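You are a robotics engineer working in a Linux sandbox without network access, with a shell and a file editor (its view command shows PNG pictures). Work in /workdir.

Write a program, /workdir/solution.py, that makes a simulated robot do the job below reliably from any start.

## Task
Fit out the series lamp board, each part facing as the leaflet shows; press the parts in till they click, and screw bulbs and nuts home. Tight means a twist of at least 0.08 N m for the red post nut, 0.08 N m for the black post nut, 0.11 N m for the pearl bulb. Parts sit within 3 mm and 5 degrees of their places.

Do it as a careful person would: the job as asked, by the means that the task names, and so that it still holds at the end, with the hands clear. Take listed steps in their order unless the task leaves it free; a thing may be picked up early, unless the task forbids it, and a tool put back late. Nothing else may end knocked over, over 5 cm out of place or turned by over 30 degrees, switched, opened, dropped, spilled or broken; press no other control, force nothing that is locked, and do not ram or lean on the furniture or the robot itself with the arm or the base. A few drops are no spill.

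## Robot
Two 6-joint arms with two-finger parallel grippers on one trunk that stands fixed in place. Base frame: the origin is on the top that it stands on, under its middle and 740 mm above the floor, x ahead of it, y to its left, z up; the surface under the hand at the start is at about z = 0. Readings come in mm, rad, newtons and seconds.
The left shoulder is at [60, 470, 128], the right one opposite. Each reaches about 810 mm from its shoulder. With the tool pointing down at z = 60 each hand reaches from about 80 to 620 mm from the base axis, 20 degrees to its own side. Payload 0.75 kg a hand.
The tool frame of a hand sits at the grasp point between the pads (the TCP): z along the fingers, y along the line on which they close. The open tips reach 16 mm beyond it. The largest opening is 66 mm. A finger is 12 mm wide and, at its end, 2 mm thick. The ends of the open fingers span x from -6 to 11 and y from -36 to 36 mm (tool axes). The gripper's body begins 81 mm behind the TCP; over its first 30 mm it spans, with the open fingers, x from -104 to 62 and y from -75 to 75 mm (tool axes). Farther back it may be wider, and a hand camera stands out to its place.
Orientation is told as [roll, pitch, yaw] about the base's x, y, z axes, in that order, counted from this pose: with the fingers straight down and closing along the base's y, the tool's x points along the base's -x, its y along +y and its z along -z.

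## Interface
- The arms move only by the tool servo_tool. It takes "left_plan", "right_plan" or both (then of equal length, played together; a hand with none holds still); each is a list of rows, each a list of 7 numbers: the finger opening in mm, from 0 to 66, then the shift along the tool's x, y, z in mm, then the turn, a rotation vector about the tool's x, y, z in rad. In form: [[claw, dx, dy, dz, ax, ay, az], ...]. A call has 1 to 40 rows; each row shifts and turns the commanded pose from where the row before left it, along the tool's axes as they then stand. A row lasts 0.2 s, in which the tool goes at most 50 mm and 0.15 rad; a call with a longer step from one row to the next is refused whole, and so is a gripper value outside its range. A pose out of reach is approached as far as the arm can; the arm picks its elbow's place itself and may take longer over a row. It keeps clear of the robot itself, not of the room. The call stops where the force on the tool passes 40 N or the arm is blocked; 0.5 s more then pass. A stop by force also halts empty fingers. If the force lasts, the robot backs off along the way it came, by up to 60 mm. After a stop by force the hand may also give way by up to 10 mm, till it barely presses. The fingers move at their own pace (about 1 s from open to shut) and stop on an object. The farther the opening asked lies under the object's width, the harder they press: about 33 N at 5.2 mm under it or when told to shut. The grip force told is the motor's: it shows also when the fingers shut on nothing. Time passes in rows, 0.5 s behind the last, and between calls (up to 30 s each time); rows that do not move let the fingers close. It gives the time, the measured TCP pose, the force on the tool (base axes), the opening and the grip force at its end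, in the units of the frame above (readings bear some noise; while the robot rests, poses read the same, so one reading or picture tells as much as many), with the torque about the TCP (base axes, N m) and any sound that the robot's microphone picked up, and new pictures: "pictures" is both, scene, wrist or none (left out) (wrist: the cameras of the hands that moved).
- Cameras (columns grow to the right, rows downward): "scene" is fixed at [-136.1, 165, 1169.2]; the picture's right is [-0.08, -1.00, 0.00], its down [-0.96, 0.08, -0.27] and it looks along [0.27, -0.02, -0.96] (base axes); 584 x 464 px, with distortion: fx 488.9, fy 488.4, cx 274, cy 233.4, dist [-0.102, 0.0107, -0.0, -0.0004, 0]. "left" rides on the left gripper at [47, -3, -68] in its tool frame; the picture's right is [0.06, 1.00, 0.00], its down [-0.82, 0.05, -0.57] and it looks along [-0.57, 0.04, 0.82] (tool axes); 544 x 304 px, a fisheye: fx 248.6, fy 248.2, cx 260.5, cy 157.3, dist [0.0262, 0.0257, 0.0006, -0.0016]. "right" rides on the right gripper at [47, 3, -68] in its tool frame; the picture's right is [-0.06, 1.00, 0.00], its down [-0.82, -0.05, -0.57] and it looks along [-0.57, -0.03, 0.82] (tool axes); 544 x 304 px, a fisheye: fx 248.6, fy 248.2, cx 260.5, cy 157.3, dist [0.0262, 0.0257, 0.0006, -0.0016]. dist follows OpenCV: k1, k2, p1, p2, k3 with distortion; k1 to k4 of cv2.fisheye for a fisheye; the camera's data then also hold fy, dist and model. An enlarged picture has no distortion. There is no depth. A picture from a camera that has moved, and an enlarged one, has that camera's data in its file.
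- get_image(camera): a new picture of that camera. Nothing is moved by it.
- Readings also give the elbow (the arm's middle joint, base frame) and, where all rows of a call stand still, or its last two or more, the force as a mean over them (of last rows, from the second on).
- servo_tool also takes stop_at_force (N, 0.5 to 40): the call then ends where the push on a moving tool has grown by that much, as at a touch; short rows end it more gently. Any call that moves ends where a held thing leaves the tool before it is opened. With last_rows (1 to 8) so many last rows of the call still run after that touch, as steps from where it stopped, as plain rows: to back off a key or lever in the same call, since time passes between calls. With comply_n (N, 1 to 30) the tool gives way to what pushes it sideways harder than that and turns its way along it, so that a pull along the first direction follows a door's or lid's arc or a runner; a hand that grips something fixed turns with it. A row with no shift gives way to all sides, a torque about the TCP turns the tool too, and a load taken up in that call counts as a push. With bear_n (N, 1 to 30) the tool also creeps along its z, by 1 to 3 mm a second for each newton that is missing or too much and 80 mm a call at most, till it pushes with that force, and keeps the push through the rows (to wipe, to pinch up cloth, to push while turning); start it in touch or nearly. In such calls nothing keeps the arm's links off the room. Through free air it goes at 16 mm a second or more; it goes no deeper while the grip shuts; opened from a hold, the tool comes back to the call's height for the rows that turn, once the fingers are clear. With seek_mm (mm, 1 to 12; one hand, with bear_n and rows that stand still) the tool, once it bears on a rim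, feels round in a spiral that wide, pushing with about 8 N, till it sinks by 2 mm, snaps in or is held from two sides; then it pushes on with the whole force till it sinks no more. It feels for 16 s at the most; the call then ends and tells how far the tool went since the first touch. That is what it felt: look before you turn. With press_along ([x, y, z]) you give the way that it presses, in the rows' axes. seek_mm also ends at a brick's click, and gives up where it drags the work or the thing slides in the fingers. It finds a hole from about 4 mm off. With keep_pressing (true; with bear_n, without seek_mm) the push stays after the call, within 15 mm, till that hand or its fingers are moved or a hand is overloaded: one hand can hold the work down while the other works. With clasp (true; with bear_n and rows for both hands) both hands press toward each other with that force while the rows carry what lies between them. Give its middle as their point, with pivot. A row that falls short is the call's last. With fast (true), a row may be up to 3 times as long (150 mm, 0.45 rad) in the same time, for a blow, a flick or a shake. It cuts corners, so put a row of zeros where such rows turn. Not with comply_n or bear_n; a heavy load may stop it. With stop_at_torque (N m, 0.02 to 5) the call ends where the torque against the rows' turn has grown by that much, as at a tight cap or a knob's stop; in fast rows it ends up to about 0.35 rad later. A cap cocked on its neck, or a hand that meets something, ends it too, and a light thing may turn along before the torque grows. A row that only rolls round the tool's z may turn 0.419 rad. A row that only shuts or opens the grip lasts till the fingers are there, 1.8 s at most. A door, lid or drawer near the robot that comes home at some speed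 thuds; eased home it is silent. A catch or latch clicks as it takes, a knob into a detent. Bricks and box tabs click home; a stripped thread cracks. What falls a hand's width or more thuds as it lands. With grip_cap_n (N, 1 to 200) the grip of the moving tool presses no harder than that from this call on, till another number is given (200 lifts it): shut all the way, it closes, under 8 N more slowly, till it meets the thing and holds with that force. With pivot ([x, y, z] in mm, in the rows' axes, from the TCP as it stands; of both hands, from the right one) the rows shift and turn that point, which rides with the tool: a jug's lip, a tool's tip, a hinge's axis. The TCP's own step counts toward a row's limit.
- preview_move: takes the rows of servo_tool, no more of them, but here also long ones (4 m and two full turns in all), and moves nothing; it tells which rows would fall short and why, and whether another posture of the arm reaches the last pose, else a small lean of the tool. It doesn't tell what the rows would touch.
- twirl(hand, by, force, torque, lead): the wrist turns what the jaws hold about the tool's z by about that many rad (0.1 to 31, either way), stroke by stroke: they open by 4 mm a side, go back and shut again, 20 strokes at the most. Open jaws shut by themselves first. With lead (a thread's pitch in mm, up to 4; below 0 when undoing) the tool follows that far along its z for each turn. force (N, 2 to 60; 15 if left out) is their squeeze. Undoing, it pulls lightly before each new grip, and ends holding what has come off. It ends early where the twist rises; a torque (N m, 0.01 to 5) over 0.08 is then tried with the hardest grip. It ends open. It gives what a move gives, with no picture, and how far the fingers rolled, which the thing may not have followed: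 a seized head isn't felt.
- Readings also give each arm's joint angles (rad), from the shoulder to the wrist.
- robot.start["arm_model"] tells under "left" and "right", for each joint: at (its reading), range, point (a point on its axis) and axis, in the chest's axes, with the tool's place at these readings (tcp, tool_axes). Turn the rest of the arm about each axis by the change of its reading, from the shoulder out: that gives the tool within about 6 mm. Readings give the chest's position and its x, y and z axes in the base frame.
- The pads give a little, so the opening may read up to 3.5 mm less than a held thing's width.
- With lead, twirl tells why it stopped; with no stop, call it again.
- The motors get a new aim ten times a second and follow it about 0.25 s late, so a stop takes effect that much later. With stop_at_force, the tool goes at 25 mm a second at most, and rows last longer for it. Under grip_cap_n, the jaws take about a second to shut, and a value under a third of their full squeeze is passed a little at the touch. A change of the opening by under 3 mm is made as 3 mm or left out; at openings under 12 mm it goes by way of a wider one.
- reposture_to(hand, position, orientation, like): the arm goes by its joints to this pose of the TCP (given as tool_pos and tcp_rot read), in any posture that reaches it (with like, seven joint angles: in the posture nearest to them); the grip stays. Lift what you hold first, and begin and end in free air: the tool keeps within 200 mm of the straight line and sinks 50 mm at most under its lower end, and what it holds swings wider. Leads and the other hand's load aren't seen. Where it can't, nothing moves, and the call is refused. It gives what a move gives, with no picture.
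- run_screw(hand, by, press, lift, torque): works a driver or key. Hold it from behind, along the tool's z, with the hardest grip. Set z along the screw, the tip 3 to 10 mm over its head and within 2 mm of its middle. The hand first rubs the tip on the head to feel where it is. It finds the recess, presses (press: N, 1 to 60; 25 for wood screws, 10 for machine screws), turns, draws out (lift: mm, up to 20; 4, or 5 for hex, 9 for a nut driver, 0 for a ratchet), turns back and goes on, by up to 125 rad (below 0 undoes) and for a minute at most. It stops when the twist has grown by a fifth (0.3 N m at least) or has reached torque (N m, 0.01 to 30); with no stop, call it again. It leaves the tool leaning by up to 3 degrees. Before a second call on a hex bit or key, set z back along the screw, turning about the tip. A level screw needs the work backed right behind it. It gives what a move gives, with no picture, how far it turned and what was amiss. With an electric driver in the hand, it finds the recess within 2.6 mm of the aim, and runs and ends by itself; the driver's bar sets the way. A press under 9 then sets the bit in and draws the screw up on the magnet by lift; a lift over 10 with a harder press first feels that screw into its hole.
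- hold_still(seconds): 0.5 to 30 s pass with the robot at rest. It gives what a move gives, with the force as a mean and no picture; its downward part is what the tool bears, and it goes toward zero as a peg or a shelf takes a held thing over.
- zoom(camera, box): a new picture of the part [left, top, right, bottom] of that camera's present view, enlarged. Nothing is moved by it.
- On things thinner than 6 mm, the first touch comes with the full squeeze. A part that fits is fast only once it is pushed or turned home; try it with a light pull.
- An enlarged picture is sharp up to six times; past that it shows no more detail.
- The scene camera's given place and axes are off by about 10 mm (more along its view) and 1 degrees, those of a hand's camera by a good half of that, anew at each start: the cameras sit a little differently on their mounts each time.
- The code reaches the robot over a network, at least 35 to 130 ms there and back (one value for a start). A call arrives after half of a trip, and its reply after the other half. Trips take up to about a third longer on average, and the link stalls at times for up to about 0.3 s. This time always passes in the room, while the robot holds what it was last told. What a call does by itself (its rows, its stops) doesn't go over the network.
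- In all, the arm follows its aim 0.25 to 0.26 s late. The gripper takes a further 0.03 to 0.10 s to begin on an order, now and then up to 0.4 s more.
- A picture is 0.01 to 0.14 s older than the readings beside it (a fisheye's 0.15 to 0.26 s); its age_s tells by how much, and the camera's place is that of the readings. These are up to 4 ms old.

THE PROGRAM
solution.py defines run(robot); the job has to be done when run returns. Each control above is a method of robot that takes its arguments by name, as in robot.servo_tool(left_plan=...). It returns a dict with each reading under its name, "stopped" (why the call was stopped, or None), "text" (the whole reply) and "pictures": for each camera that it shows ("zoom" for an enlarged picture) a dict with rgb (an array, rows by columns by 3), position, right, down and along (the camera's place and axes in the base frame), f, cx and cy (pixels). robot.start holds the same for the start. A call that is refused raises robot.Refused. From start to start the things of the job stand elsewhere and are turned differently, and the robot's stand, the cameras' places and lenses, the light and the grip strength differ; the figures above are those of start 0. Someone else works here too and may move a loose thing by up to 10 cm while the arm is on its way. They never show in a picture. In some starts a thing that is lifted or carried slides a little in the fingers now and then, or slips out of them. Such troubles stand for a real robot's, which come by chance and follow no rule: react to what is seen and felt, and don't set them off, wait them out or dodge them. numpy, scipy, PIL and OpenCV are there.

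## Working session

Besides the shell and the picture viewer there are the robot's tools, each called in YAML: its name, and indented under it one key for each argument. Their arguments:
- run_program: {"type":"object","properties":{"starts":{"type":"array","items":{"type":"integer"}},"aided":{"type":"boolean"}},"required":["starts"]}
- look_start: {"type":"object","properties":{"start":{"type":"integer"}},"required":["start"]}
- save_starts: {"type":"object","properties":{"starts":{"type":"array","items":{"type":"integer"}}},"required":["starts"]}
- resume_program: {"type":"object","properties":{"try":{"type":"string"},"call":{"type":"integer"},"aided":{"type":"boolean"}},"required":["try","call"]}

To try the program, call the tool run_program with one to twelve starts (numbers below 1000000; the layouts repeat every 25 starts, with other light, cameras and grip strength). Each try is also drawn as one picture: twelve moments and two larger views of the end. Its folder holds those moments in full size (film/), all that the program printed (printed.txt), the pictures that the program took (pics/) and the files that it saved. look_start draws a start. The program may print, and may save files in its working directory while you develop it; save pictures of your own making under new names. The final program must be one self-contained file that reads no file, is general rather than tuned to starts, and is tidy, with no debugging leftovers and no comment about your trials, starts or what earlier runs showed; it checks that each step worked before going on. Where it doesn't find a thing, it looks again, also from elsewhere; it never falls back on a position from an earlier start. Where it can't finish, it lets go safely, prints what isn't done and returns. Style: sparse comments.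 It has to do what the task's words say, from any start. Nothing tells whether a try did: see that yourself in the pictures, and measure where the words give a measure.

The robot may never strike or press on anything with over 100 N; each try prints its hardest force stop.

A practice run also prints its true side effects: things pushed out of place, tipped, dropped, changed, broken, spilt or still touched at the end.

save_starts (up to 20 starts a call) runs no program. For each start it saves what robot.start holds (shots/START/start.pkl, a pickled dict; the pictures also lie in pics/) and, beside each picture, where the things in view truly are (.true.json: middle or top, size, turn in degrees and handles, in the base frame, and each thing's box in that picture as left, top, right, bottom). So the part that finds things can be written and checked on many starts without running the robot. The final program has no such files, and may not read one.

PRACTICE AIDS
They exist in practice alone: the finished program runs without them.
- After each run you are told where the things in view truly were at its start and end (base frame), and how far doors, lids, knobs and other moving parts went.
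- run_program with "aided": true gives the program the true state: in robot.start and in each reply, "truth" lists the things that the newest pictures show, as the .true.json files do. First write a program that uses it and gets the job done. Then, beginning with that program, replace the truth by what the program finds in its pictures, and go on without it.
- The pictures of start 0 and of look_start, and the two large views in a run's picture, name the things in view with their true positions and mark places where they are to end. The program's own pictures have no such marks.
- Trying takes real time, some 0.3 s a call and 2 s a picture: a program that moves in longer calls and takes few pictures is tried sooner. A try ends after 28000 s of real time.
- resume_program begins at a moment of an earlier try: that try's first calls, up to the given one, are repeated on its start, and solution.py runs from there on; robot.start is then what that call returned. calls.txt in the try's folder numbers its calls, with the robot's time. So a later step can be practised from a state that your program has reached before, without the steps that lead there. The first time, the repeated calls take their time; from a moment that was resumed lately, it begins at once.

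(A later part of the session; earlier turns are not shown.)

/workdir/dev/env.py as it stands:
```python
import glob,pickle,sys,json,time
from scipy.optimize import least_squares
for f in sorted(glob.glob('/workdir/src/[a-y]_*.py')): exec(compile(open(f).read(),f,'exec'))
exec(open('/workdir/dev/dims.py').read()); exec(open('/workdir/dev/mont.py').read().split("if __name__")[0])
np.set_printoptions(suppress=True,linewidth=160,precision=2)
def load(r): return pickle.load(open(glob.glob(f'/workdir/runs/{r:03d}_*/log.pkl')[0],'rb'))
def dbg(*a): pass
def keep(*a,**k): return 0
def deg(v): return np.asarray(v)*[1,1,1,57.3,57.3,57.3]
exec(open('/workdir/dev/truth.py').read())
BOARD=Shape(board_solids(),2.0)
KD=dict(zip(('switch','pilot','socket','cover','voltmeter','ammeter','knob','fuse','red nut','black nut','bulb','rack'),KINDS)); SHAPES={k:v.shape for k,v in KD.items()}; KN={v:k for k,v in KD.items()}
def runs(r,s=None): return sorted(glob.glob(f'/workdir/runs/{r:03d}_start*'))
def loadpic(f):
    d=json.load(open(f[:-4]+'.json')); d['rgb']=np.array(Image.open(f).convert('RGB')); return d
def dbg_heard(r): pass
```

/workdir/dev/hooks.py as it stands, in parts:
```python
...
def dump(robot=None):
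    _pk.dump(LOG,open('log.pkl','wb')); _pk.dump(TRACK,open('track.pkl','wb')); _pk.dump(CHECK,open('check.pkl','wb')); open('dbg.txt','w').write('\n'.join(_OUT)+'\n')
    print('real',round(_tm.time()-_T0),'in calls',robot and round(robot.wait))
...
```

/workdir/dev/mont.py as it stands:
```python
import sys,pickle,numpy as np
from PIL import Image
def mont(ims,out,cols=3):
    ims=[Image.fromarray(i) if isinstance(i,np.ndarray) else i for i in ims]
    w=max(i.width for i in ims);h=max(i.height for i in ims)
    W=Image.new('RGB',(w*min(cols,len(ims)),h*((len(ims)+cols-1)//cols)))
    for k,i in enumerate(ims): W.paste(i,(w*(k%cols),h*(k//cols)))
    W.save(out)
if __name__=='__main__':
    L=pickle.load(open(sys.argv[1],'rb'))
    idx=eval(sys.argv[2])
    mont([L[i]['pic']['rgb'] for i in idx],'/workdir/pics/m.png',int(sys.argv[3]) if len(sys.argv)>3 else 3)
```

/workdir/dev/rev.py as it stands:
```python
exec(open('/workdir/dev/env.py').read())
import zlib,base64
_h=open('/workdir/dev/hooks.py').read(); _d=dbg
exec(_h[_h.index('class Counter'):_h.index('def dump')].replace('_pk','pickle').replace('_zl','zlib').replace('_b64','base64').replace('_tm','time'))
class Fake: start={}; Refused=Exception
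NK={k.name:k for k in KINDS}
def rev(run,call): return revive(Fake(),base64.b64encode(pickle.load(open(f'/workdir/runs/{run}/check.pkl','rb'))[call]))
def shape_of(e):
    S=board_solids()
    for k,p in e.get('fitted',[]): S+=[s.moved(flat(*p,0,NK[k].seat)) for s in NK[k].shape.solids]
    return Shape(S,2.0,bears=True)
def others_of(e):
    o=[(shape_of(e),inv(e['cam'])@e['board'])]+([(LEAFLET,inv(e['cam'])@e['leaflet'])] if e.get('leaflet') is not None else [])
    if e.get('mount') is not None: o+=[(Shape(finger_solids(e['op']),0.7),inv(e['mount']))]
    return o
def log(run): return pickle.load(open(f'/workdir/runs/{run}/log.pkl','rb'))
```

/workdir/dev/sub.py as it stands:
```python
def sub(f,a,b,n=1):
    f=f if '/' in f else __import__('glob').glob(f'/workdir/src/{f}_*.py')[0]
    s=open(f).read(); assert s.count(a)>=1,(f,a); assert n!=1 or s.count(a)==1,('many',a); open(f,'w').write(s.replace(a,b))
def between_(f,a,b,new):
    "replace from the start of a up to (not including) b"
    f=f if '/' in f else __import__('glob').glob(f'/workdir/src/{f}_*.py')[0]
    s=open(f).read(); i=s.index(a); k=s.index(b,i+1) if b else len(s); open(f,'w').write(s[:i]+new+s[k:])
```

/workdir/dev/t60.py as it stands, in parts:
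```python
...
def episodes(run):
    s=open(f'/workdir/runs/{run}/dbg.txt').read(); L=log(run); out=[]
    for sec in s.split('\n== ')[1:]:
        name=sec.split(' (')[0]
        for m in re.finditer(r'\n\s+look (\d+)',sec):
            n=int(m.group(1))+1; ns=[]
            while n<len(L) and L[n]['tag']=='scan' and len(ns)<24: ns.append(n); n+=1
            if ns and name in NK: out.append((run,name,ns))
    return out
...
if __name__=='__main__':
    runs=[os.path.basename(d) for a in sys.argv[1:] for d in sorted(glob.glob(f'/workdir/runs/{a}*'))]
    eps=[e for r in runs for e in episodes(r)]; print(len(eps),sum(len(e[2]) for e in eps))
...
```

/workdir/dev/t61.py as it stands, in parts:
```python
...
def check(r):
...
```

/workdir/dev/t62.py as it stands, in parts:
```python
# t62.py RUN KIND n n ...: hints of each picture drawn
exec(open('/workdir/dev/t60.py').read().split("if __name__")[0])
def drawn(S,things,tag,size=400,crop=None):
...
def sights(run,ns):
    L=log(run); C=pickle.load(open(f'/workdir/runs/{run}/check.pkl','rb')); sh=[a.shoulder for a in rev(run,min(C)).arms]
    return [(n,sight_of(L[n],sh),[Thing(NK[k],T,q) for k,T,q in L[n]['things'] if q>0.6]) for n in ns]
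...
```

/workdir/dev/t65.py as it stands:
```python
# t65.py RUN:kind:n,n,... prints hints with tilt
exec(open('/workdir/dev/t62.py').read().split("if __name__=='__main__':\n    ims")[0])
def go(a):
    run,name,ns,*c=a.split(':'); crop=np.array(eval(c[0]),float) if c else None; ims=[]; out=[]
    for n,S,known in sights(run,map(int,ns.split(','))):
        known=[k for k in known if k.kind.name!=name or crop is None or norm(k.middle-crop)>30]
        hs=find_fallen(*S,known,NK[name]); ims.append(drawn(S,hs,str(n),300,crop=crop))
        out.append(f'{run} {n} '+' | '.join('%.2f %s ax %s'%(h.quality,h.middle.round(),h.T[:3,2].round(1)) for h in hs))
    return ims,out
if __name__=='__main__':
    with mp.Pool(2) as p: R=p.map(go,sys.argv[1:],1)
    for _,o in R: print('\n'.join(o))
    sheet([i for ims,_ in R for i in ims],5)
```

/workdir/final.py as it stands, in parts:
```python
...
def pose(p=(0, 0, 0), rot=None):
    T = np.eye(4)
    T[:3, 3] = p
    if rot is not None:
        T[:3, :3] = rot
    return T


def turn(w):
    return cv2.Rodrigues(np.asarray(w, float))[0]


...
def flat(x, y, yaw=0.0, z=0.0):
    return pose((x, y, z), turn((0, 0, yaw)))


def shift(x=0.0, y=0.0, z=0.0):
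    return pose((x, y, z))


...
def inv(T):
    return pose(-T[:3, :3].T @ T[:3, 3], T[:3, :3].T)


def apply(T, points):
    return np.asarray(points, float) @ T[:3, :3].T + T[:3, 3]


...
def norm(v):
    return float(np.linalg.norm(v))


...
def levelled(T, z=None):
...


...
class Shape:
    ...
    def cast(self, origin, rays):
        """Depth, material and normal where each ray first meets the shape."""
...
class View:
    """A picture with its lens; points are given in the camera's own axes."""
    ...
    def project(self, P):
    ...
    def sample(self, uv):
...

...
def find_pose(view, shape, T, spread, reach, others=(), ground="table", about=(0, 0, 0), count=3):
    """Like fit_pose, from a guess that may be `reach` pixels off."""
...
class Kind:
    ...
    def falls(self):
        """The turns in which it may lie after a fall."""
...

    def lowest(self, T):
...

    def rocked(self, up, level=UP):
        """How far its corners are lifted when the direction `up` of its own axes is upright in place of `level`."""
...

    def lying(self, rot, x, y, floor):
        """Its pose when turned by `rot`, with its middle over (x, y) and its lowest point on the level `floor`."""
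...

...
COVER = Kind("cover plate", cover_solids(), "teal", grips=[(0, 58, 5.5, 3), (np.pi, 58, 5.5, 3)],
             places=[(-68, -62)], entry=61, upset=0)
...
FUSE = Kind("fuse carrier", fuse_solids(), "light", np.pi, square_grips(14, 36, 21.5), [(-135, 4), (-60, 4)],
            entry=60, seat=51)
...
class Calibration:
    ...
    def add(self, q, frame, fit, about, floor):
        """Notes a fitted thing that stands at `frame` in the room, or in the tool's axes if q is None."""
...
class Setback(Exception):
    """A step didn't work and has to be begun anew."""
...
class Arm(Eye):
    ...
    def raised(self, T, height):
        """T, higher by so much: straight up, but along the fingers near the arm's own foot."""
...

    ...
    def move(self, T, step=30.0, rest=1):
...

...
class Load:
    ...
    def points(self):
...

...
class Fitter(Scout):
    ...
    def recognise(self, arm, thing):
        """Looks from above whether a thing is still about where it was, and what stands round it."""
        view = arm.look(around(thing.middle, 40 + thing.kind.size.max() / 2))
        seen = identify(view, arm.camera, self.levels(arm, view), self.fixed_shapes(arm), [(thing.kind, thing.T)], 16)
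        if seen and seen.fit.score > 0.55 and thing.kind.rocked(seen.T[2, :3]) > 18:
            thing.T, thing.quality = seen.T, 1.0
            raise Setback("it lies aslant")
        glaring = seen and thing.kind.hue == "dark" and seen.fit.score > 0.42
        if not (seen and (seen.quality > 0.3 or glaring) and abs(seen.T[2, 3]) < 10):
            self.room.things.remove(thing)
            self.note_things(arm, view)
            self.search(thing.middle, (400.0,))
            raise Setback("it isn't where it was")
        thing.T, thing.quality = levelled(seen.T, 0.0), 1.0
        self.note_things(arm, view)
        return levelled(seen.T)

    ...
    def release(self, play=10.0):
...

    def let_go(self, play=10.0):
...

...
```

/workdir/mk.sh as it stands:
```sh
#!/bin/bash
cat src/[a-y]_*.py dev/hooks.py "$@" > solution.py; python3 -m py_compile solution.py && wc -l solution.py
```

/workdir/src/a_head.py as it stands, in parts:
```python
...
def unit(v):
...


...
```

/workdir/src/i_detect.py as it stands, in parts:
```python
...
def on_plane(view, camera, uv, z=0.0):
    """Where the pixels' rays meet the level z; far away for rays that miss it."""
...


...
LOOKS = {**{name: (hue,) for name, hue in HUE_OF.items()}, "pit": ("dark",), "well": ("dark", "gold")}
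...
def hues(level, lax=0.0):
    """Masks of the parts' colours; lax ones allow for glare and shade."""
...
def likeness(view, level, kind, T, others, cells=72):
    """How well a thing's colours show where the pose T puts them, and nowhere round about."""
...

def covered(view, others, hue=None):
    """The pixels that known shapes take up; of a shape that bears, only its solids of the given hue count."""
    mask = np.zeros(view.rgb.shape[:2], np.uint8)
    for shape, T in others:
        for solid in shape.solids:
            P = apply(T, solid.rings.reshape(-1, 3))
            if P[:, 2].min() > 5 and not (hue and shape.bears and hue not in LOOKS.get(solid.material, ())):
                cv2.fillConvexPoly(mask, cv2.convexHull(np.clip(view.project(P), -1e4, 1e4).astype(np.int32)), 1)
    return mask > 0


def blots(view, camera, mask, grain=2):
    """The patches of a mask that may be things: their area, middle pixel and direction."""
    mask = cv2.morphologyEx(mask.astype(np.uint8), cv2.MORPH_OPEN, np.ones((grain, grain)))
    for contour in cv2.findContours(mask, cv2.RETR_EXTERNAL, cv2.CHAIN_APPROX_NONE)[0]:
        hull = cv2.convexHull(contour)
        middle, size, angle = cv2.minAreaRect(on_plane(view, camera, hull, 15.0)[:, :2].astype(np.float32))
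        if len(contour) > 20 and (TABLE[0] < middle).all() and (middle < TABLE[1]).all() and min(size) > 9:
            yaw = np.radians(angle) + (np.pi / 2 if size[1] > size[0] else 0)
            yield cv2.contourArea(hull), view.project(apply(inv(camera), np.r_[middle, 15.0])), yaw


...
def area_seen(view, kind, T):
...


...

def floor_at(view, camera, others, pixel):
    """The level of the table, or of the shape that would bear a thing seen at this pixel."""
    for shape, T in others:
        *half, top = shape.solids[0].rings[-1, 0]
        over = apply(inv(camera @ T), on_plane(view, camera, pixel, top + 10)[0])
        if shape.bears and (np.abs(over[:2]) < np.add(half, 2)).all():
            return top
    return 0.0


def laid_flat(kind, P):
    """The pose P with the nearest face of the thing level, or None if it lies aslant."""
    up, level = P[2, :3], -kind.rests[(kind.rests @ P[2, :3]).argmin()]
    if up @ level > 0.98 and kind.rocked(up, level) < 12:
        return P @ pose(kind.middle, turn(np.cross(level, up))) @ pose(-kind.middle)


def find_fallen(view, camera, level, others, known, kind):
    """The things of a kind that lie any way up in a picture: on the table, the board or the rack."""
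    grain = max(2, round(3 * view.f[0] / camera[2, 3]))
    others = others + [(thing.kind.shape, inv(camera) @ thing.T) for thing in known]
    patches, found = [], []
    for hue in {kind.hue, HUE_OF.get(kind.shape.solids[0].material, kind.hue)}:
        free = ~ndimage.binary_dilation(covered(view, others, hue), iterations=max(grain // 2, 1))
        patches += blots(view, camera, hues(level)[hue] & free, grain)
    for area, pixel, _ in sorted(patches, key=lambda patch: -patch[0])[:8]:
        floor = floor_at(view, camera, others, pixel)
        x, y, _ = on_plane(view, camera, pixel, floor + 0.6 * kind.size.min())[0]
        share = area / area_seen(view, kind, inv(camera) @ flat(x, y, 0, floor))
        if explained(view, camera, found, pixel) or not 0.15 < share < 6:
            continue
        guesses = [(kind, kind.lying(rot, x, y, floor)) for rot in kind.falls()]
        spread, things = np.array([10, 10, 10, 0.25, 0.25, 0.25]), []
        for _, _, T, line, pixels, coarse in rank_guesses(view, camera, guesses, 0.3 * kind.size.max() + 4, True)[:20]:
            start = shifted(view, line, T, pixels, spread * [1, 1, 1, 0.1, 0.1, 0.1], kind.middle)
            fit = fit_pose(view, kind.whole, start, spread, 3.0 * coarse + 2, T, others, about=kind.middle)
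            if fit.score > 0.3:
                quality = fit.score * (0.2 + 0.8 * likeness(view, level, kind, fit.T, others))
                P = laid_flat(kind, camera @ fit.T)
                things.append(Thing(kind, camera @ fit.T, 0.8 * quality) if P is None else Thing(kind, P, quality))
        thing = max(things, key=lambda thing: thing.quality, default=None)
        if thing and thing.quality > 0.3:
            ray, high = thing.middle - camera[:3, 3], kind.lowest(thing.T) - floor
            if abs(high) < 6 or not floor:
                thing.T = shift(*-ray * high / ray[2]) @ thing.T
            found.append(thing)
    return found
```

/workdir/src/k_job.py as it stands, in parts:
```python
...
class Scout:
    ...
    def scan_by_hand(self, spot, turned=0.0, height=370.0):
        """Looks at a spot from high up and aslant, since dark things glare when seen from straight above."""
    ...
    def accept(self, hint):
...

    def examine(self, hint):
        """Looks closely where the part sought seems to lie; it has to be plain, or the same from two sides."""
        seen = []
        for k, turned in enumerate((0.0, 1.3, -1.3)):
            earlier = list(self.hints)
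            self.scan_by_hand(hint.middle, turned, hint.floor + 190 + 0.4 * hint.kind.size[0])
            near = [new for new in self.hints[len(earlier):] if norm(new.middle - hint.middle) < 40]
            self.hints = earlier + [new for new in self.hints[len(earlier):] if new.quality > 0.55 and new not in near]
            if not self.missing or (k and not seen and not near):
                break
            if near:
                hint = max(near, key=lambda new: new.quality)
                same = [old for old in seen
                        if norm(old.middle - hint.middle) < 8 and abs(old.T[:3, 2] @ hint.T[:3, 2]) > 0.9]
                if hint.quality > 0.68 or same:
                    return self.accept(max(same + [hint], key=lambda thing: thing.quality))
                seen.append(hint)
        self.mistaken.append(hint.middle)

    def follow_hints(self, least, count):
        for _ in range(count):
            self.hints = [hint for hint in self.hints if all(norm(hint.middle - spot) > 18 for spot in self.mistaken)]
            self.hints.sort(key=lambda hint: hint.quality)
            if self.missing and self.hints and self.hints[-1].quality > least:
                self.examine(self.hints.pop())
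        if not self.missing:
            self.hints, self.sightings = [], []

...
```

```bash
cd /workdir && python3 - <<'E'
import sys; sys.path.insert(0,'dev')
from sub import *
between_('i','def floor_at','def laid_flat','''def floors_at(view, camera, others, pixel):
    """The levels on which a thing seen at this pixel may rest: the table, or a shape that bears and what is on it."""
    for shape, T in others:
        *half, top = shape.solids[0].rings[-1, 0]
        over = apply(inv(camera @ T), on_plane(view, camera, pixel, top + 10)[0])
        if shape.bears and (np.abs(over[:2]) < np.add(half, 2)).all():
            eye, rays = inv(T)[:3, 3], view.rays(pixel) @ T[:3, :3]
            upper = eye[2] + shape.cast(eye, rays)[0][0] * rays[0, 2]
            return [top, upper] if upper > top + 8 else [top]
    return [0.0]


''')
sub('i','''        floor = floor_at(view, camera, others, pixel)
        x, y, _ = on_plane(view, camera, pixel, floor + 0.6 * kind.size.min())[0]
        share = area / area_seen(view, kind, inv(camera) @ flat(x, y, 0, floor))
''','''        floors = floors_at(view, camera, others, pixel)
        spots = [(*on_plane(view, camera, pixel, floor + 0.6 * kind.size.min())[0, :2], floor) for floor in floors]
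        share = area / area_seen(view, kind, inv(camera) @ shift(*spots[0]))
''')
sub('i','''[(kind, kind.lying(rot, x, y, floor)) for rot in kind.falls()]''','''[(kind, kind.lying(rot, *spot)) for rot in kind.falls() for spot in spots]''')
sub('i','''kind.lowest(thing.T) - floor
            if abs(high) < 6 or not floor:''','''kind.lowest(thing.T) - floors[0]
            if abs(high) < 6 or not floors[0]:''')
sub('i','''def find_fallen(''','''def shows_rails(view, T):
    """Whether the cover plate at T lies upside down: then the rails under it draw lines along its long bars."""
    x, y = np.meshgrid(np.arange(-84, 85, 3.0), np.arange(22.5, 27, 0.25))
    bars = np.stack([np.stack([x, side * y, np.full_like(x, 9)], -1) for side in (1, -1)])
    green = np.log([view.sample(uv)[..., 1] + 1 for uv in view.project(apply(T, bars))])
    profiles = np.median(green - green.mean(1, keepdims=True), 2)
    return np.ptp(profiles, axis=1)


def find_fallen(''')
E
cat > dev/t66.py <<'E'
exec(open('/workdir/dev/rev.py').read())
import os,multiprocessing as mp
def go(run):
    try: L=log(run)
    except Exception: return []
    return [(run,n,shows_rails(View(e['pic']),e['T']).round(3)) for n,e in enumerate(L) if e.get('tag')=='part' and e.get('kind')=='cover plate' and e.get('T') is not None]
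rs=[os.path.basename(d) for d in sorted(glob.glob('runs/0[34]*'))]
with mp.Pool(2) as p: R=sum(p.map(go,rs,1),[])
R.sort(key=lambda r:-r[2].mean()); print(len(R))
for r in R[:16]: print(r)
E
time python3 dev/t66.py; python3 dev/t65.py "041_start12:fuse carrier:202,203,204:[265,93,78]"
```

```text
131
('041_start9', 98, array([0.2 , 0.45], dtype=float32))
('041_start9', 142, array([0.34, 0.22], dtype=float32))
('041_start9', 165, array([0.23, 0.33], dtype=float32))
('041_start9', 121, array([0.21, 0.34], dtype=float32))
('041_start9', 186, array([0.32, 0.19], dtype=float32))
('030_start10', 49, array([0.05, 0.11], dtype=float32))
('040_start12', 148, array([0.03, 0.06], dtype=float32))
('040_start12', 121, array([0.08, 0.  ], dtype=float32))
('040_start12', 157, array([0.07, 0.  ], dtype=float32))
('040_start12', 130, array([0.03, 0.05], dtype=float32))
('040_start12', 97, array([0.04, 0.04], dtype=float32))
('040_start12', 112, array([0.03, 0.04], dtype=float32))
('040_start12', 139, array([0.07, 0.  ], dtype=float32))
('040_start12', 133, array([0.03, 0.04], dtype=float32))
('040_start12', 69, array([0.04, 0.03], dtype=float32))
('040_start12', 76, array([0.03, 0.03], dtype=float32))
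041_start12 202 
041_start12 203 
041_start12 204 
real	0m7.200s
user	0m1.705s
sys	0m6.657s
```

```bash
cd /workdir && python3 - <<'E'
import sys; sys.path.insert(0,'dev')
from sub import *
sub('i','''    profiles = np.median(green - green.mean(1, keepdims=True), 2)
    return np.ptp(profiles, axis=1)
''','''    lines = np.ptp(np.median(green - green.mean(1, keepdims=True), 2), axis=1)
    return lines.mean() > 0.16 and lines.min() > 0.09
''')
E
cat > dev/t67.py <<'E'
exec(open('/workdir/dev/t62.py').read().split("if __name__=='__main__':\n    ims")[0])
ims=[]
for n,S,known in sights('041_start12',(202,204)):
    view,camera,level,others=S; kind=FUSE; grain=max(2,round(3*view.f[0]/camera[2,3]))
    free=~ndimage.binary_dilation(covered(view,others,'light'),iterations=max(grain//2,1)); m=hues(level)['light']&free
    im=view.rgb.copy(); im[m]=(255,0,255); im[~free]//=2; ims.append(im)
    for area,pixel,_ in blots(view,camera,m,grain): print(n,grain,area,pixel.round(),floors_at(view,camera,others,pixel),area/area_seen(view,kind,inv(camera)@shift(*on_plane(view,camera,pixel,60)[0])))
    T=inv(camera)@flat(265,93,np.radians(68),63); f=find_pose(view,kind.whole,T,np.array([8,8,5,.1,.1,.1]),15,others,None,kind.middle); print(f.score,(camera@f.T)[:3,3],likeness(view,level,kind,f.T,others))
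Image.fromarray(np.hstack(ims)).save('pics/m.png')
E
python3 dev/t67.py
```

```text
0.306111845279528 [266.5   92.14  75.82] 1.0
204 4 1137.5 [244. 514.] [0.0] 1.265906797408335
204 4 1483.0 [126. 428.] [0.0] 1.1704085072585575
0.5518075388301543 [269.3   86.3   70.66] 1.0
```

View /workdir/pics/m.png

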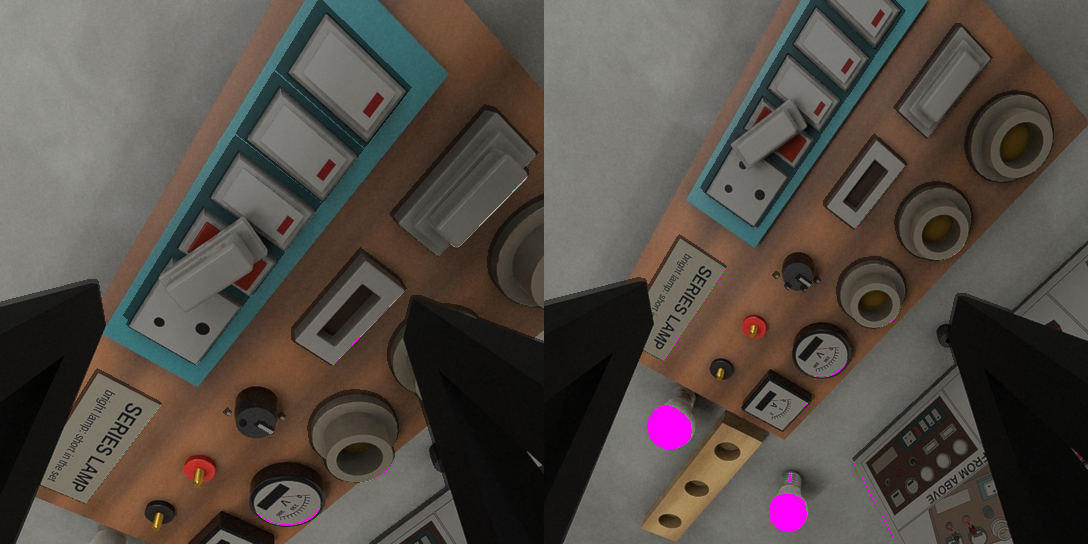

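```bash
cd /workdir && python3 - <<'E'
import sys; sys.path.insert(0,'dev')
from sub import *
between_('i','def covered','def blots','''def covered(view, others, hue=None):
    """The pixels that known shapes take up; of a shape that bears, only those that show the given hue count."""
    mask = np.zeros(view.rgb.shape[:2], np.uint8)
    for shape, T in sorted(others, key=lambda other: not other[0].bears):
        for solid in sorted(shape.solids, key=lambda solid: solid.rings[..., 2].max()):
            P = apply(T, solid.rings.reshape(-1, 3))
            counts = not (hue and shape.bears) or hue in LOOKS.get(solid.material, ())
            if P[:, 2].min() > 5:
                hull = cv2.convexHull(np.clip(view.project(P), -1e4, 1e4).astype(np.int32))
                cv2.fillConvexPoly(mask, hull, int(counts))
    return mask > 0


''')
between_('k','    def examine','    def follow_hints','''    def examine(self, hint):
        """Looks closely where the part sought seems to lie; it has to be plain, or much the same from two sides."""
        seen = []
        for k, turned in enumerate((0.0, 1.3, -1.3)):
            earlier = list(self.hints)
            self.scan_by_hand(hint.middle, turned, hint.floor + 190 + 0.4 * hint.kind.size[0])
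            near = [new for new in self.hints[len(earlier):] if norm(new.middle - hint.middle) < 40]
            self.hints = earlier + [new for new in self.hints[len(earlier):] if new.quality > 0.55 and new not in near]
            if not self.missing or (k and not seen and not near):
                break
            if near:
                hint = max(near, key=lambda new: new.quality)
                there = [old for old in seen if norm(old.middle - hint.middle) < 8]
                same = [old for old in there if abs(old.T[:3, 2] @ hint.T[:3, 2]) > 0.9]
                best = max((same or there) + [hint], key=lambda thing: thing.quality)
                if hint.quality > 0.68 or (same and best.quality > 0.42) or (there and k == 2 and not best.floor):
                    return self.accept(best)
                seen.append(hint)
        if len(seen) > 1 and not hint.floor and norm(seen[0].middle - seen[1].middle) < 8:
            return self.accept(max(seen, key=lambda thing: thing.quality))
        self.mistaken.append(hint.middle)

''')
sub('k','''                there = [old for old in seen if norm(old.middle - hint.middle) < 8]
                same = [old for old in there if abs(old.T[:3, 2] @ hint.T[:3, 2]) > 0.9]
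                best = max((same or there) + [hint], key=lambda thing: thing.quality)
                if hint.quality > 0.68 or (same and best.quality > 0.42) or (there and k == 2 and not best.floor):
                    return self.accept(best)
                seen.append(hint)
        if len(seen) > 1 and not hint.floor and norm(seen[0].middle - seen[1].middle) < 8:
            return self.accept(max(seen, key=lambda thing: thing.quality))
''','''                same = [old for old in seen
                        if norm(old.middle - hint.middle) < 8 and abs(old.T[:3, 2] @ hint.T[:3, 2]) > 0.9]
                best = max(same + [hint], key=lambda thing: thing.quality)
                if best.quality > (0.42 if same else 0.68):
                    return self.accept(best)
                seen.append(hint)
        on_table = [old for old in seen if norm(old.middle - hint.middle) < 8 and old.quality > 0.5 and not old.floor]
        if self.missing and len(on_table) > 1:
            return self.accept(max(on_table, key=lambda thing: thing.quality))
''')
sub('l','''        glaring = seen and''','''        if seen and seen.quality > 0.3 and thing.kind is COVER and shows_rails(view, seen.fit.T):
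            thing.T, thing.quality = levelled(seen.T, 0.0) @ pose(2 * COVER.middle, turn((np.pi, 0, 0))), 1.0
            raise Setback("it lies upside down")
        glaring = seen and''')
E
python3 dev/t65.py "041_start12:fuse carrier:202,203,204:[265,93,78]" "041_start6:fuse carrier:225,226,227,228:[345,-8,62]"; grep -n "gripper\|def travel" -A22 src/k_job.py | sed -n 1,75p
```

```text
041_start12 202 0.32 [267.  82.  80.] ax [0.3 0.5 0.8]
041_start12 203 0.57 [264.  86.  94.] ax [-0. -0.  1.]
041_start12 204 0.66 [266.  81.  89.] ax [-0.  0.  1.]
041_start6 225 0.64 [348. -10.  62.] ax [ 0. -0. -1.]
041_start6 226 0.38 [ 156. -159.   56.] ax [0.6 0.3 0.8] | 0.74 [348. -11.  62.] ax [ 0. -0. -1.]
041_start6 227 0.40 [ 153. -161.   62.] ax [0.8 0.4 0.3] | 0.74 [347. -10.  62.] ax [ 0. -0. -1.]
041_start6 228 
50:    def travel(self, arm, goal):
51-        self.make_way(arm)
52-        self.cross(arm, goal, 2)
53-
54-    # ---- the board
55-
56-    def fixed_shapes(self, eye):
57-        """The board, the leaflet, the robot's feet and the fingers in a camera's axes."""
58-        shapes = [(self.room.shape, self.room.board), (LEAFLET, self.room.leaflet), (MAST, shift(*self.room.mast[:2]))]
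59-        shapes += [(FOOT, shift(*arm.shoulder[:2])) for arm in self.arms]
60-        return [(shape, inv(eye.camera) @ T) for shape, T in shapes if T is not None] + eye.in_the_way()
61-
62-    def locate_board(self):
63-        """Finds the board and the leaflet; the room's axes are laid so that the board stands flat where it is seen."""
64-        view = self.scene.look()
65-        fit = find_board(view, self.scene.camera, self.room.shape)
66-        dbg("board by scene", fit.score)
67-        keep("scene", view)
68-        if fit.score > 0.35:
69-            seen = self.scene.camera @ fit.T
70-            close = self.scene.look(apply(seen, rect(390, 230, TOP)))
71-            finer = fit_pose(close, self.room.shape, fit.T, np.array([30, 30, 20, 0.02, 0.02, 0.08]), 6,
72-                             inv(self.scene.camera) @ flat(*seen[:2, 3], yaw_of(seen)), about=(0, 0, TOP))
```

```bash
cd /workdir && python3 - <<'E'
import sys; sys.path.insert(0,'dev')
from sub import *
sub('i','''            if abs(high) < 6 or not floors[0]:
                thing.T = shift(*-ray * high / ray[2]) @ thing.T
''','''            if abs(high) < 6 or not floors[0]:
                thing.T = shift(*-ray * high / ray[2]) @ thing.T
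            else:
                thing.T = shift(*unit(ray) * np.clip(hovering(camera, others, thing), 0, 16)) @ thing.T
''')
sub('i','''def laid_flat(''','''def hovering(camera, others, thing):
    """How much farther from the camera a thing would have to be to touch a shape that bears."""
    P = apply(inv(camera) @ thing.T, np.r_[thing.kind.whole.points[::4], thing.kind.vertices])
    depths = [shape.cast(inv(T)[:3, 3], unit(P) @ T[:3, :3])[0] for shape, T in others if shape.bears]
    return (np.array(depths) - np.linalg.norm(P, axis=1)).min()


def laid_flat(''')
E
grep -n "def unit" -A3 src/a_head.py; python3 dev/t65.py "041_start12:fuse carrier:202,203,204:[265,93,78]" "040_start12:cover plate:62,63,64,65" "040_start10:switch module:30,31,32,33"; grep -n "look " runs/040_start1[02]/dbg.txt | head -12
```

```text
59:def unit(v):
60-    return v / np.maximum(np.linalg.norm(v, axis=-1, keepdims=True), 1e-12)
61-
62-
runs/040_start10/dbg.txt:70:        look 28
runs/040_start10/dbg.txt:71:        look 29
runs/040_start10/dbg.txt:80:        look 33
runs/040_start10/dbg.txt:159:        look 81
runs/040_start10/dbg.txt:160:        look 82
runs/040_start12/dbg.txt:45:        look 21
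runs/040_start12/dbg.txt:144:        look 46
runs/040_start12/dbg.txt:184:        look 61
runs/040_start12/dbg.txt:383:        look 171
runs/040_start12/dbg.txt:453:        look 188
runs/040_start12/dbg.txt:454:        look 189
runs/040_start12/dbg.txt:493:        look 201multiprocessing.pool.RemoteTraceback: 
"""
Traceback (most recent call last):
  File "/workdir/dev/t65.py", line 5, in go
    for n,S,known in sights(run,map(int,ns.split(','))):
                     ~~~~~~^^^^^^^^^^^^^^^^^^^^^^^^^^^^
  File "<string>", line 18, in sights
  File "<string>", line 9, in sight_of
KeyError: 'eye'
"""

The above exception was the direct cause of the following exception:

Traceback (most recent call last):
  File "/workdir/dev/t65.py", line 11, in <module>
    with mp.Pool(2) as p: R=p.map(go,sys.argv[1:],1)
                            ~~~~~^^^^^^^^^^^^^^^^^^^
KeyError: 'eye'
```

```bash
cd /workdir && cat > dev/t68.py <<'E'
# regression of hints: t68.py OUT runs...
import os
_e=open('/workdir/dev/env.py').read().replace('/workdir/src/',os.environ.get('SRC','/workdir/src')+'/'); open('/tmp/env_x.py','w').write(_e)
exec(open('/workdir/dev/t60.py').read().split("if __name__")[0].replace("exec(open('/workdir/dev/rev.py').read())","exec(open('/workdir/dev/rev.py').read().replace('/workdir/dev/env.py','/tmp/env_x.py'))").replace('len(ns)<24','len(ns)<5'))
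if __name__=='__main__':
    runs=[os.path.basename(d) for a in sys.argv[2:] for d in sorted(glob.glob(f'/workdir/runs/{a}*'))]
    eps=[e for r in runs for e in episodes(r) if e[2]]; print(len(eps),sum(len(e[2]) for e in eps))
    with mp.Pool(2) as p: R=p.map(work,eps,1)
    pickle.dump(R,open(sys.argv[1],'wb'))
E
time python3 dev/t68.py /tmp/new.pkl 040 041
```

```text
166 362
real	7m4.003s
user	13m43.343s
sys	0m11.409s
```

```bash
cd /workdir && cat > dev/t69.py <<'E'
exec(open('/workdir/dev/rev.py').read())
R=pickle.load(open(sys.argv[1],'rb')); nt=nv=0
for (run,name,ns),res,P in R:
    k=NK[name]; H=[(n,apply(T,k.middle),q,T) for n,eye,cam,hs in res for T,q in hs]
    if P is not None:
        m=apply(P,k.middle); good=[h for h in H if norm(h[1]-m)<12]; bad=[h for h in H if norm(h[1]-m)>=12 and h[2]>0.5]
        nt+=len({h[0] for h in good}); nv+=len(res)
        if bad or (not good and P[2,2]<0.99): print(run,name,ns[0],len(ns),'at',m.round(),'good',[round(h[2],2) for h in good],'bad',[(h[0],round(h[2],2),h[1].round().tolist()) for h in bad][:3])
    elif len(ns)>=5: print(run,name,ns[0],'long',[(h[0],round(h[2],2),h[1].round().astype(int).tolist()) for h in H if h[2]>0.45][:5])
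print(nt,nv)
E
python3 dev/t69.py /tmp/new.pkl | cut -c1-230
```

```text
040_start1 switch module 23 3 at [321. 270.  13.] good [0.59, 0.55, 0.52] bad [(25, 0.73, [278.0, 329.0, 14.0])]
040_start1 pilot lamp module 66 long []
040_start10 switch module 34 long [(35, 0.59, [326, 5, 78]), (35, 0.48, [581, 327, 21])]
040_start12 switch module 22 1 at [242. 371.  14.] good [] bad [(22, 0.67, [184.0, 159.0, 14.0])]
040_start12 cover plate 62 3 at [422. 297.   4.] good [] bad [(62, 0.5, [420.0, 291.0, 22.0]), (63, 0.51, [419.0, 292.0, 22.0]), (64, 0.51, [419.0, 292.0, 22.0])]
040_start12 ammeter 172 1 at [ 294. -404.   13.] good [0.69] bad [(172, 0.52, [266.0, -165.0, 28.0])]
040_start14 ammeter 85 long [(86, 0.71, [380, -281, 33])]
040_start2 switch module 38 long [(39, 0.71, [116, 571, 12]), (41, 0.68, [118, 570, 12])]
040_start5 knob 96 2 at [268. -91.  57.] good [0.74, 0.78] bad [(96, 0.51, [402.0, -18.0, 61.0])]
040_start8 black nut 124 long [(124, 0.45, [283, 9, 60]), (125, 0.62, [234, -101, 57]), (126, 0.46, [300, -92, 71]), (128, 0.49, [233, -102, 57]), (128, 0.48, [261, 158, 54])]
041_start10 bulb 182 4 at [277. -40.  67.] good [0.52, 0.47, 0.5] bad [(184, 0.52, [254.0, -37.0, 58.0])]
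041_start12 switch module 22 5 at [242. 371.  14.] good [] bad [(23, 0.68, [117.0, 180.0, 14.0]), (24, 0.58, [117.0, 179.0, 14.0]), (26, 0.56, [116.0, 179.0, 16.0])]
041_start12 three-pin module 75 long [(75, 0.46, [304, 161, 69]), (76, 0.58, [291, 154, 57]), (77, 0.5, [290, 156, 55]), (78, 0.55, [289, 165, 63]), (79, 0.52, [303, 160, 70])]
041_start12 knob 141 3 at [258. -42.  57.] good [0.74, 0.58, 0.59] bad [(141, 0.5, [383.0, -144.0, 54.0])]
041_start12 knob 155 long [(157, 0.65, [389, -137, 72]), (157, 0.48, [351, -195, 13])]
041_start12 fuse carrier 202 long [(203, 0.57, [266, 80, 79]), (204, 0.66, [266, 79, 77])]
041_start12 black nut 304 2 at [180.  30.   9.] good [0.73] bad [(305, 0.57, [397.0, -197.0, 11.0])]
041_start14 switch module 23 1 at [240. 311.  14.] good [] bad [(23, 0.62, [437.0, 245.0, 12.0])]
041_start6 switch module 67 long [(67, 0.66, [222, -84, 74]), (68, 0.63, [222, -84, 74]), (69, 0.63, [222, -85, 74]), (70, 0.48, [221, -78, 62]), (71, 0.68, [222, -84, 74])]
041_start6 cover plate 167 long [(168, 0.57, [158, 44, 44])]
041_start6 fuse carrier 225 long [(225, 0.64, [348, -10, 62]), (226, 0.74, [348, -11, 62]), (227, 0.74, [347, -10, 62])]
041_start6 red nut 326 long [(326, 0.6, [500, -153, 8]), (327, 0.6, [500, -153, 8]), (328, 0.67, [501, -153, 8])]
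041_start7 fuse carrier 109 long [(109, 0.66, [501, -11, 14]), (110, 0.63, [501, -12, 14]), (111, 0.52, [501, -12, 14]), (112, 0.51, [501, -13, 14]), (113, 0.67, [501, -10, 14])]
041_start7 fuse carrier 182 long [(182, 0.59, [160, -20, 14]), (183, 0.69, [160, -19, 14]), (184, 0.7, [162, -20, 14]), (186, 0.82, [162, -20, 14])]
041_start7 bulb 232 long [(232, 0.47, [304, 27, 74]), (233, 0.59, [309, 20, 73]), (235, 0.53, [309, 13, 64])]
041_start8 switch module 40 1 at [245. 275.  14.] good [] bad [(40, 0.59, [40.0, 138.0, 14.0])]
041_start9 black nut 250 long [(250, 0.62, [174, -214, 8]), (251, 0.62, [174, -215, 8]), (252, 0.56, [176, -215, 8]), (254, 0.65, [175, -215, 10])]
247 282
```

```bash
cd /workdir && python3 - <<'E'
import sys; sys.path.insert(0,'dev')
from sub import *
between_('l','    def let_go','    def put_down','''    def let_go(self, play=10.0):
        """Opens the fingers and rises; a long thing that stands on end is first given room to sink over."""
        load, arm = self.load, self.load.arm
        self.release(play)
        self.load = None
        if load.kind.rocked(load.T[2, :3]) > 140:
            arm.move(arm.tool @ shift(z=-130), 10.0)
        arm.move(arm.raised(arm.tool, 40), 15.0)

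''')
E
cat res.sh; cat dev/hooks.py; cat dev/e11.py; python3 -c "
import pickle
for r in ('041_start9','041_start12','041_start6','041_start14','041_start7'): print(r,sorted(pickle.load(open(f'runs/{r}/check.pkl','rb'))))"
```

```text
#!/bin/bash
# ./res.sh RUNDIR:CALL[:ONLY-list] ... -> solution.py resuming from those checkpoints (LIMIT=n env: setbacks till abort)
python3 - "$@" <<'PY'
import sys,pickle,base64,zlib,os
s=open('dev/e11.py').read(); B=[]
for a in sys.argv[1:]:
    run,call,only=(a.split(':')+[None])[:3]; b=pickle.load(open(f'runs/{run}/check.pkl','rb'))[int(call)]
    d=pickle.loads(zlib.decompress(b)); B.append(([float(v) for e in d['arms'] for v in e['read'][:3,3]],base64.b64encode(b).decode(),only))
s=s.replace('BLOBS=[]','BLOBS='+repr(B)).replace('LIMIT=12','LIMIT='+os.environ.get('LIMIT','12'))
open('/tmp/e.py','w').write(s)
PY
./mk.sh /tmp/e.py

import pickle as _pk, time as _tm, io as _io, base64 as _b64, zlib as _zl
LOG=[]; _OUT=[]; TRACK=[]; _T0=_tm.time(); CHECK={}
def dbg(*a):
    if isinstance(a[0],str) and a[0].strip()=='crossing' and a[3]>=20: return
    with np.printoptions(suppress=True,precision=2,linewidth=200): _OUT.append(' '.join(f'{v:.2f}' if isinstance(v,float) else str(v) for v in a))
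def dbg_heard(r):
    if r.get('heard'): dbg('      HEARD',r['heard'],r['clock'])
def deg(v): return np.asarray(v)*[1,1,1,57.3,57.3,57.3]
def said(r): return ' | '.join(l for l in r['text'].split('\n') if not l.startswith(('left_','right_','chest','truth')) and 'joints allow' not in l)[:220]
def track(a,start,way,heading,rest,n):
    TRACK.append(dict(side=a.name,start=start,prev=way[-2] if len(way)>1 else start,goal=way[-1],aim=a.chain.inverse(a.aim),q=a.q,heading=heading,rest=rest,n=n,miss=(a.tool-a.calibration.tool(way[-1]))[:3,3],claw=a.claw))
_vi=View.__init__
def _vi2(self,pic): _vi(self,pic); self.pic=pic
View.__init__=_vi2
def keep(tag,view,**kw): LOG.append(dict(tag=tag,pic=view.pic,**kw)); return len(LOG)-1
class Counter:
    def __init__(s,r,n=0): s._r=r; s.n=n; s.start=r.start; s.Refused=r.Refused; s.clock=0; s.wait=0
    def __getattr__(s,k):
        f=getattr(s._r,k)
        def g(**kw):
            s.n+=1; t=_tm.time()
            try: r=f(**kw)
            finally: s.wait+=_tm.time()-t
            s.clock=r.get('clock',s.clock); return r
        return g
def state_of(j):
    def lens(v): return {k:(np.zeros(x.shape,np.uint8) if k=='rgb' else x) for k,x in v.pic.items()}
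    arms=[dict(side=a.name,lens=lens(a.lens),x=a.calibration.x,mount=a.calibration.told_mount,reply={k:v for k,v in a.reply.items() if k not in('pictures','truth')},
        **{k:getattr(a,k) for k in ('claw','aim','heading','bias','moved','q','read','opening')}) for a in j.arms]
    r=j.room
    return dict(arms=arms,scene=lens(j.scene.lens),camera=j.scene.camera,board=r.board,leaflet=r.leaflet,things=[(t.kind.name,t.T,t.quality) for t in r.things],
        fitted=[(k.name,p) for k,p in r.fitted],working=j.working and j.working.name,n=j.robot.n)
def checkpoint(j,tag):
    if j.load is None: CHECK[j.robot.n]=_zl.compress(_pk.dumps(state_of(j)))
    dbg('==',tag,'call',j.robot.n,'clock',j.robot.clock)
def revive(robot,blob):
    d=_pk.loads(_zl.decompress(_b64.b64decode(blob))); NK={k.name:k for k in KINDS}; robot=Counter(robot,d['n'])
    j=Fitter.__new__(Fitter); j.robot=robot; j.load=None; j.undone={}; j.has_bearings=True; j.arms=[]
    j.scene=Eye.__new__(Eye); j.scene.robot,j.scene.name,j.scene.lens,j.scene.camera=robot,'scene',View(d['scene']),d['camera']
    for e in d['arms']:
        a=Arm.__new__(Arm); a.robot,a.name,a.lens=robot,e['side'],View(e['lens']); a.chain=Chain(a.name); a.calibration=Calibration(a.chain,e['mount']); a.calibration.x=e['x']
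        a.knows_fingers,a.clicked=True,False
        for k in ('claw','aim','heading','bias','moved','q','read','opening','reply'): setattr(a,k,e[k])
        j.arms.append(a)
    r=j.room=Room(j.arms); r.board,r.leaflet=d['board'],d['leaflet']; r.things=[Thing(NK[k],T,q) for k,T,q in d['things']]
    for k,p in d['fitted']: r.add_fitted(NK[k],p)
    j.seek(None)
    for e in j.arms+[j.scene]: e.table=PALETTE[0]
    j.working=next((a for a in j.arms if a.name==d['working']),None)
    return j
def dump(robot=None):
    _pk.dump(LOG,open('log.pkl','wb')); _pk.dump(TRACK,open('track.pkl','wb')); _pk.dump(CHECK,open('check.pkl','wb')); open('dbg.txt','w').write('\n'.join(_OUT)+'\n')
    print('real',round(_tm.time()-_T0),'in calls',robot and round(robot.wait))
def dbg_peek(j,arm,site):
    if 'truth' not in j.robot.start: return
    r=j.robot.get_image(camera=arm.name); tr=r.get('truth'); tr=tr['things'] if isinstance(tr,dict) else tr
    n=keep('peek',View(r['pictures'][arm.name]),cam=arm.camera,site=site,op=arm.opening,mount=arm.calibration.mount(),board=j.room.board)
    dbg('        peek',n,'tq',arm.reply[arm.name+'_ft_torque'],'F',arm.reply[arm.name+'_force'],[(x['name'][:6],x['centre'],x['yaw'],x.get('tilt')) for x in tr if 'board' in x['name'] or 'bulb' in x['name'] and x['centre'][2]>50])
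def dbg_look(eye):
    dbg('        look',keep('look',View(eye.robot.get_image(camera=eye.name)['pictures'][eye.name]),cam=eye.camera))

def dbg_trace(e):
    import traceback
    return '' if isinstance(e,Setback) else 'ERROR '+traceback.format_exc()[-900:]
def dbg_checkpoint(j,tag): checkpoint(j,tag)
def dbg_wanted(j,kind,place):
    if ONLY and kind not in ONLY: return False
    checkpoint(j,f'{kind.name} {place}'); return True
ONLY=None
LIMIT=12
BLOBS=[]
class Abort(BaseException): pass
_dbg=dbg; _n=[0]
def dbg(*a):
    _dbg(*a)
    if a[0]=='  SETBACK':
        _n[0]+=1
        if _n[0]>=LIMIT: raise Abort()
    if a[0]=='  DEFEAT': print('defeat',a[1]); raise Abort()
    if a[0]=='==': _n[1:]=[len(LOG)]
    if len(_n)>1 and len(LOG)>_n[1]+110: _n[1:]=[]; raise Abort()
def run(robot):
    global ONLY
    j=None
    try:
        if BLOBS:
            _,blob,ONLY=min(BLOBS,key=lambda b:norm(np.array(b[0])-np.r_[robot.start['left_tool_pos'],robot.start['right_tool_pos']]))
            j=revive(robot,blob); ONLY=ONLY and eval(ONLY)
        else: j=Fitter(Counter(robot))
        j.work(); checkpoint(j,'end')
    except Abort: print('aborted')
    finally: print('setbacks',_n[0]); dump(j and j.robot)
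041_start9 [27, 44, 83, 145, 188, 228, 322, 838, 872, 897, 924, 950, 1004, 1070]
041_start12 [27, 35, 83, 147, 212, 256, 381, 407, 435, 463, 596, 674, 900, 976, 1081, 1177, 1264, 1330]
041_start6 [27, 59, 127, 178, 370, 447, 537, 642, 689, 723, 765, 791, 1034]
041_start14 [27, 36, 79, 102, 135, 195, 221, 248, 276, 317, 356, 381, 565, 623, 720, 787, 858, 976]
041_start7 [27, 43, 72, 112, 153, 180, 210, 238, 316, 354, 382, 411, 672, 735, 791, 848]
```

```bash
cd /workdir && LIMIT=10 ./res.sh "041_start9:838:[COVER]" "041_start12:900:[FUSE]" "041_start6:1034:[FUSE]" "041_start14:565:[FUSE]" "041_start7:672:[FUSE]"
```

```text
2652 solution.py
```

resume_program:
  try: "041_start9"
  call: 838

```text
start 9: the program ran to its end; ended at 1360 s after 91 calls; force stops 0; side effects: none; picture: runs/042_start9/film.png
truly, at the start (base frame, mm): series lamp board middle [333.0, -45.0, 38.0], turned -86.0 degrees; switch module middle [190.0, 215.0, 14.0], turned 88.0 degrees; switch module middle [190.0, 443.0, 14.0], turned 93.0 degrees; switch module middle [124.0, 69.0, 14.0], turned 146.0 degrees; pilot lamp module middle [168.0, 284.0, 13.0], turned 90.0 degrees; three-pin module middle [538.0, 213.0, 12.0], turned -4.0 degrees; cover plate middle [391.0, 272.0, 5.0], turned -89.0 degrees; round voltmeter middle [158.0, -29.0, 13.0], turned 138.0 degrees; square ammeter middle [226.0, -355.0, 13.0], turned 132.0 degrees; fuse carrier middle [279.0, 239.0, 15.0], turned -153.0 degrees; fuse carrier middle [176.0, 336.0, 15.0], turned 156.0 degrees; pointer knob middle [70.0, -102.0, 9.0], turned -164.0 degrees; red post nut middle [290.0, -344.0, 9.0], turned 174.0 degrees; black post nut middle [488.0, -166.0, 9.0], turned 152.0 degrees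; pearl bulb middle [342.0, -311.0, 38.0], turned 9.0 degrees; pearl bulb middle [490.0, -321.0, 38.0], turned 71.0 degrees
truly, at the end (base frame, mm): series lamp board middle [333.0, -45.0, 38.0], turned -86.0 degrees; switch module middle [265.0, 58.0, 51.0], turned -86.0 degrees; switch module middle [266.0, 30.0, 51.0], turned -86.0 degrees; switch module middle [263.0, 85.0, 51.0], turned -86.0 degrees; pilot lamp module middle [268.0, 2.0, 50.0], turned 94.0 degrees; three-pin module middle [270.0, -37.0, 49.0], turned -86.0 degrees; cover plate middle [267.0, 19.0, 53.0], turned -86.0 degrees; round voltmeter middle [150.0, -29.0, 13.0], turned 138.0 degrees; square ammeter middle [226.0, -355.0, 13.0], turned 132.0 degrees; fuse carrier middle [279.0, 239.0, 15.0], turned -153.0 degrees; fuse carrier middle [176.0, 336.0, 15.0], turned 156.0 degrees; pointer knob middle [70.0, -102.0, 9.0], turned -164.0 degrees; red post nut middle [290.0, -344.0, 9.0], turned 174.0 degrees; black post nut middle [488.0, -166.0, 9.0], turned 152.0 degrees; pearl bulb middle [342.0, -311.0, 38.0], turned 9.0 degrees; pearl bulb middle [490.0, -321.0, 38.0], turned 71.0 degrees
setbacks 2
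real 1884 in calls 217
```

resume_program:
  try: "041_start14"
  call: 565

```text
start 14: the program ran to its end; ended at 1226 s after 59 calls; force stops 2, the hardest at 52 N; side effects: none; picture: runs/043_start14/film.png
truly, at the start (base frame, mm): series lamp board middle [344.0, 24.0, 38.0], turned -90.0 degrees; switch module middle [242.0, 314.0, 14.0], turned -121.0 degrees; switch module middle [207.0, 9.0, 14.0], turned 5.0 degrees; switch module middle [482.0, 306.0, 14.0], turned 7.0 degrees; pilot lamp module middle [322.0, 253.0, 13.0], turned 149.0 degrees; three-pin module middle [381.0, 492.0, 12.0], turned -36.0 degrees; cover plate middle [406.0, 340.0, 5.0], turned -85.0 degrees; round voltmeter middle [220.0, -270.0, 13.0], turned -137.0 degrees; square ammeter middle [263.0, -485.0, 13.0], turned 134.0 degrees; fuse carrier middle [210.0, 252.0, 15.0], turned -58.0 degrees; fuse carrier middle [260.0, 416.0, 15.0], turned 79.0 degrees; pointer knob middle [602.0, -250.0, 9.0], turned 56.0 degrees; red post nut middle [238.0, -203.0, 9.0], turned -38.0 degrees; black post nut middle [487.0, -167.0, 9.0], turned 1.0 degrees; pearl bulb middle [152.0, -140.0, 38.0], turned -12.0 degrees; pearl bulb middle [505.0, -364.0, 38.0], turned 90.0 degrees
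truly, at the end (base frame, mm): series lamp board middle [344.0, 23.0, 38.0], turned -90.0 degrees; switch module middle [283.0, 159.0, 51.0], turned -90.0 degrees; switch module middle [283.0, 131.0, 51.0], turned -90.0 degrees; switch module middle [283.0, 103.0, 51.0], turned -90.0 degrees; pilot lamp module middle [283.0, 75.0, 50.0], turned -90.0 degrees; three-pin module middle [282.0, 36.0, 49.0], turned -90.0 degrees; cover plate middle [283.0, 92.0, 53.0], turned -90.0 degrees; round voltmeter middle [407.0, -45.0, 49.0], turned -90.0 degrees; square ammeter middle [407.0, -115.0, 49.0], turned -90.0 degrees; fuse carrier middle [349.0, 83.0, 66.0], turned -90.0 degrees; fuse carrier middle [349.0, 158.0, 66.0], turned 90.0 degrees; pointer knob middle [348.0, 3.0, 57.0], turned -91.0 degrees; red post nut middle [238.0, -203.0, 9.0], turned -38.0 degrees; black post nut middle [487.0, -167.0, 9.0], turned 1.0 degrees; pearl bulb middle [152.0, -140.0, 38.0], turned -12.0 degrees; pearl bulb middle [505.0, -364.0, 38.0], turned 90.0 degrees
setbacks 1
real 1420 in calls 147
```

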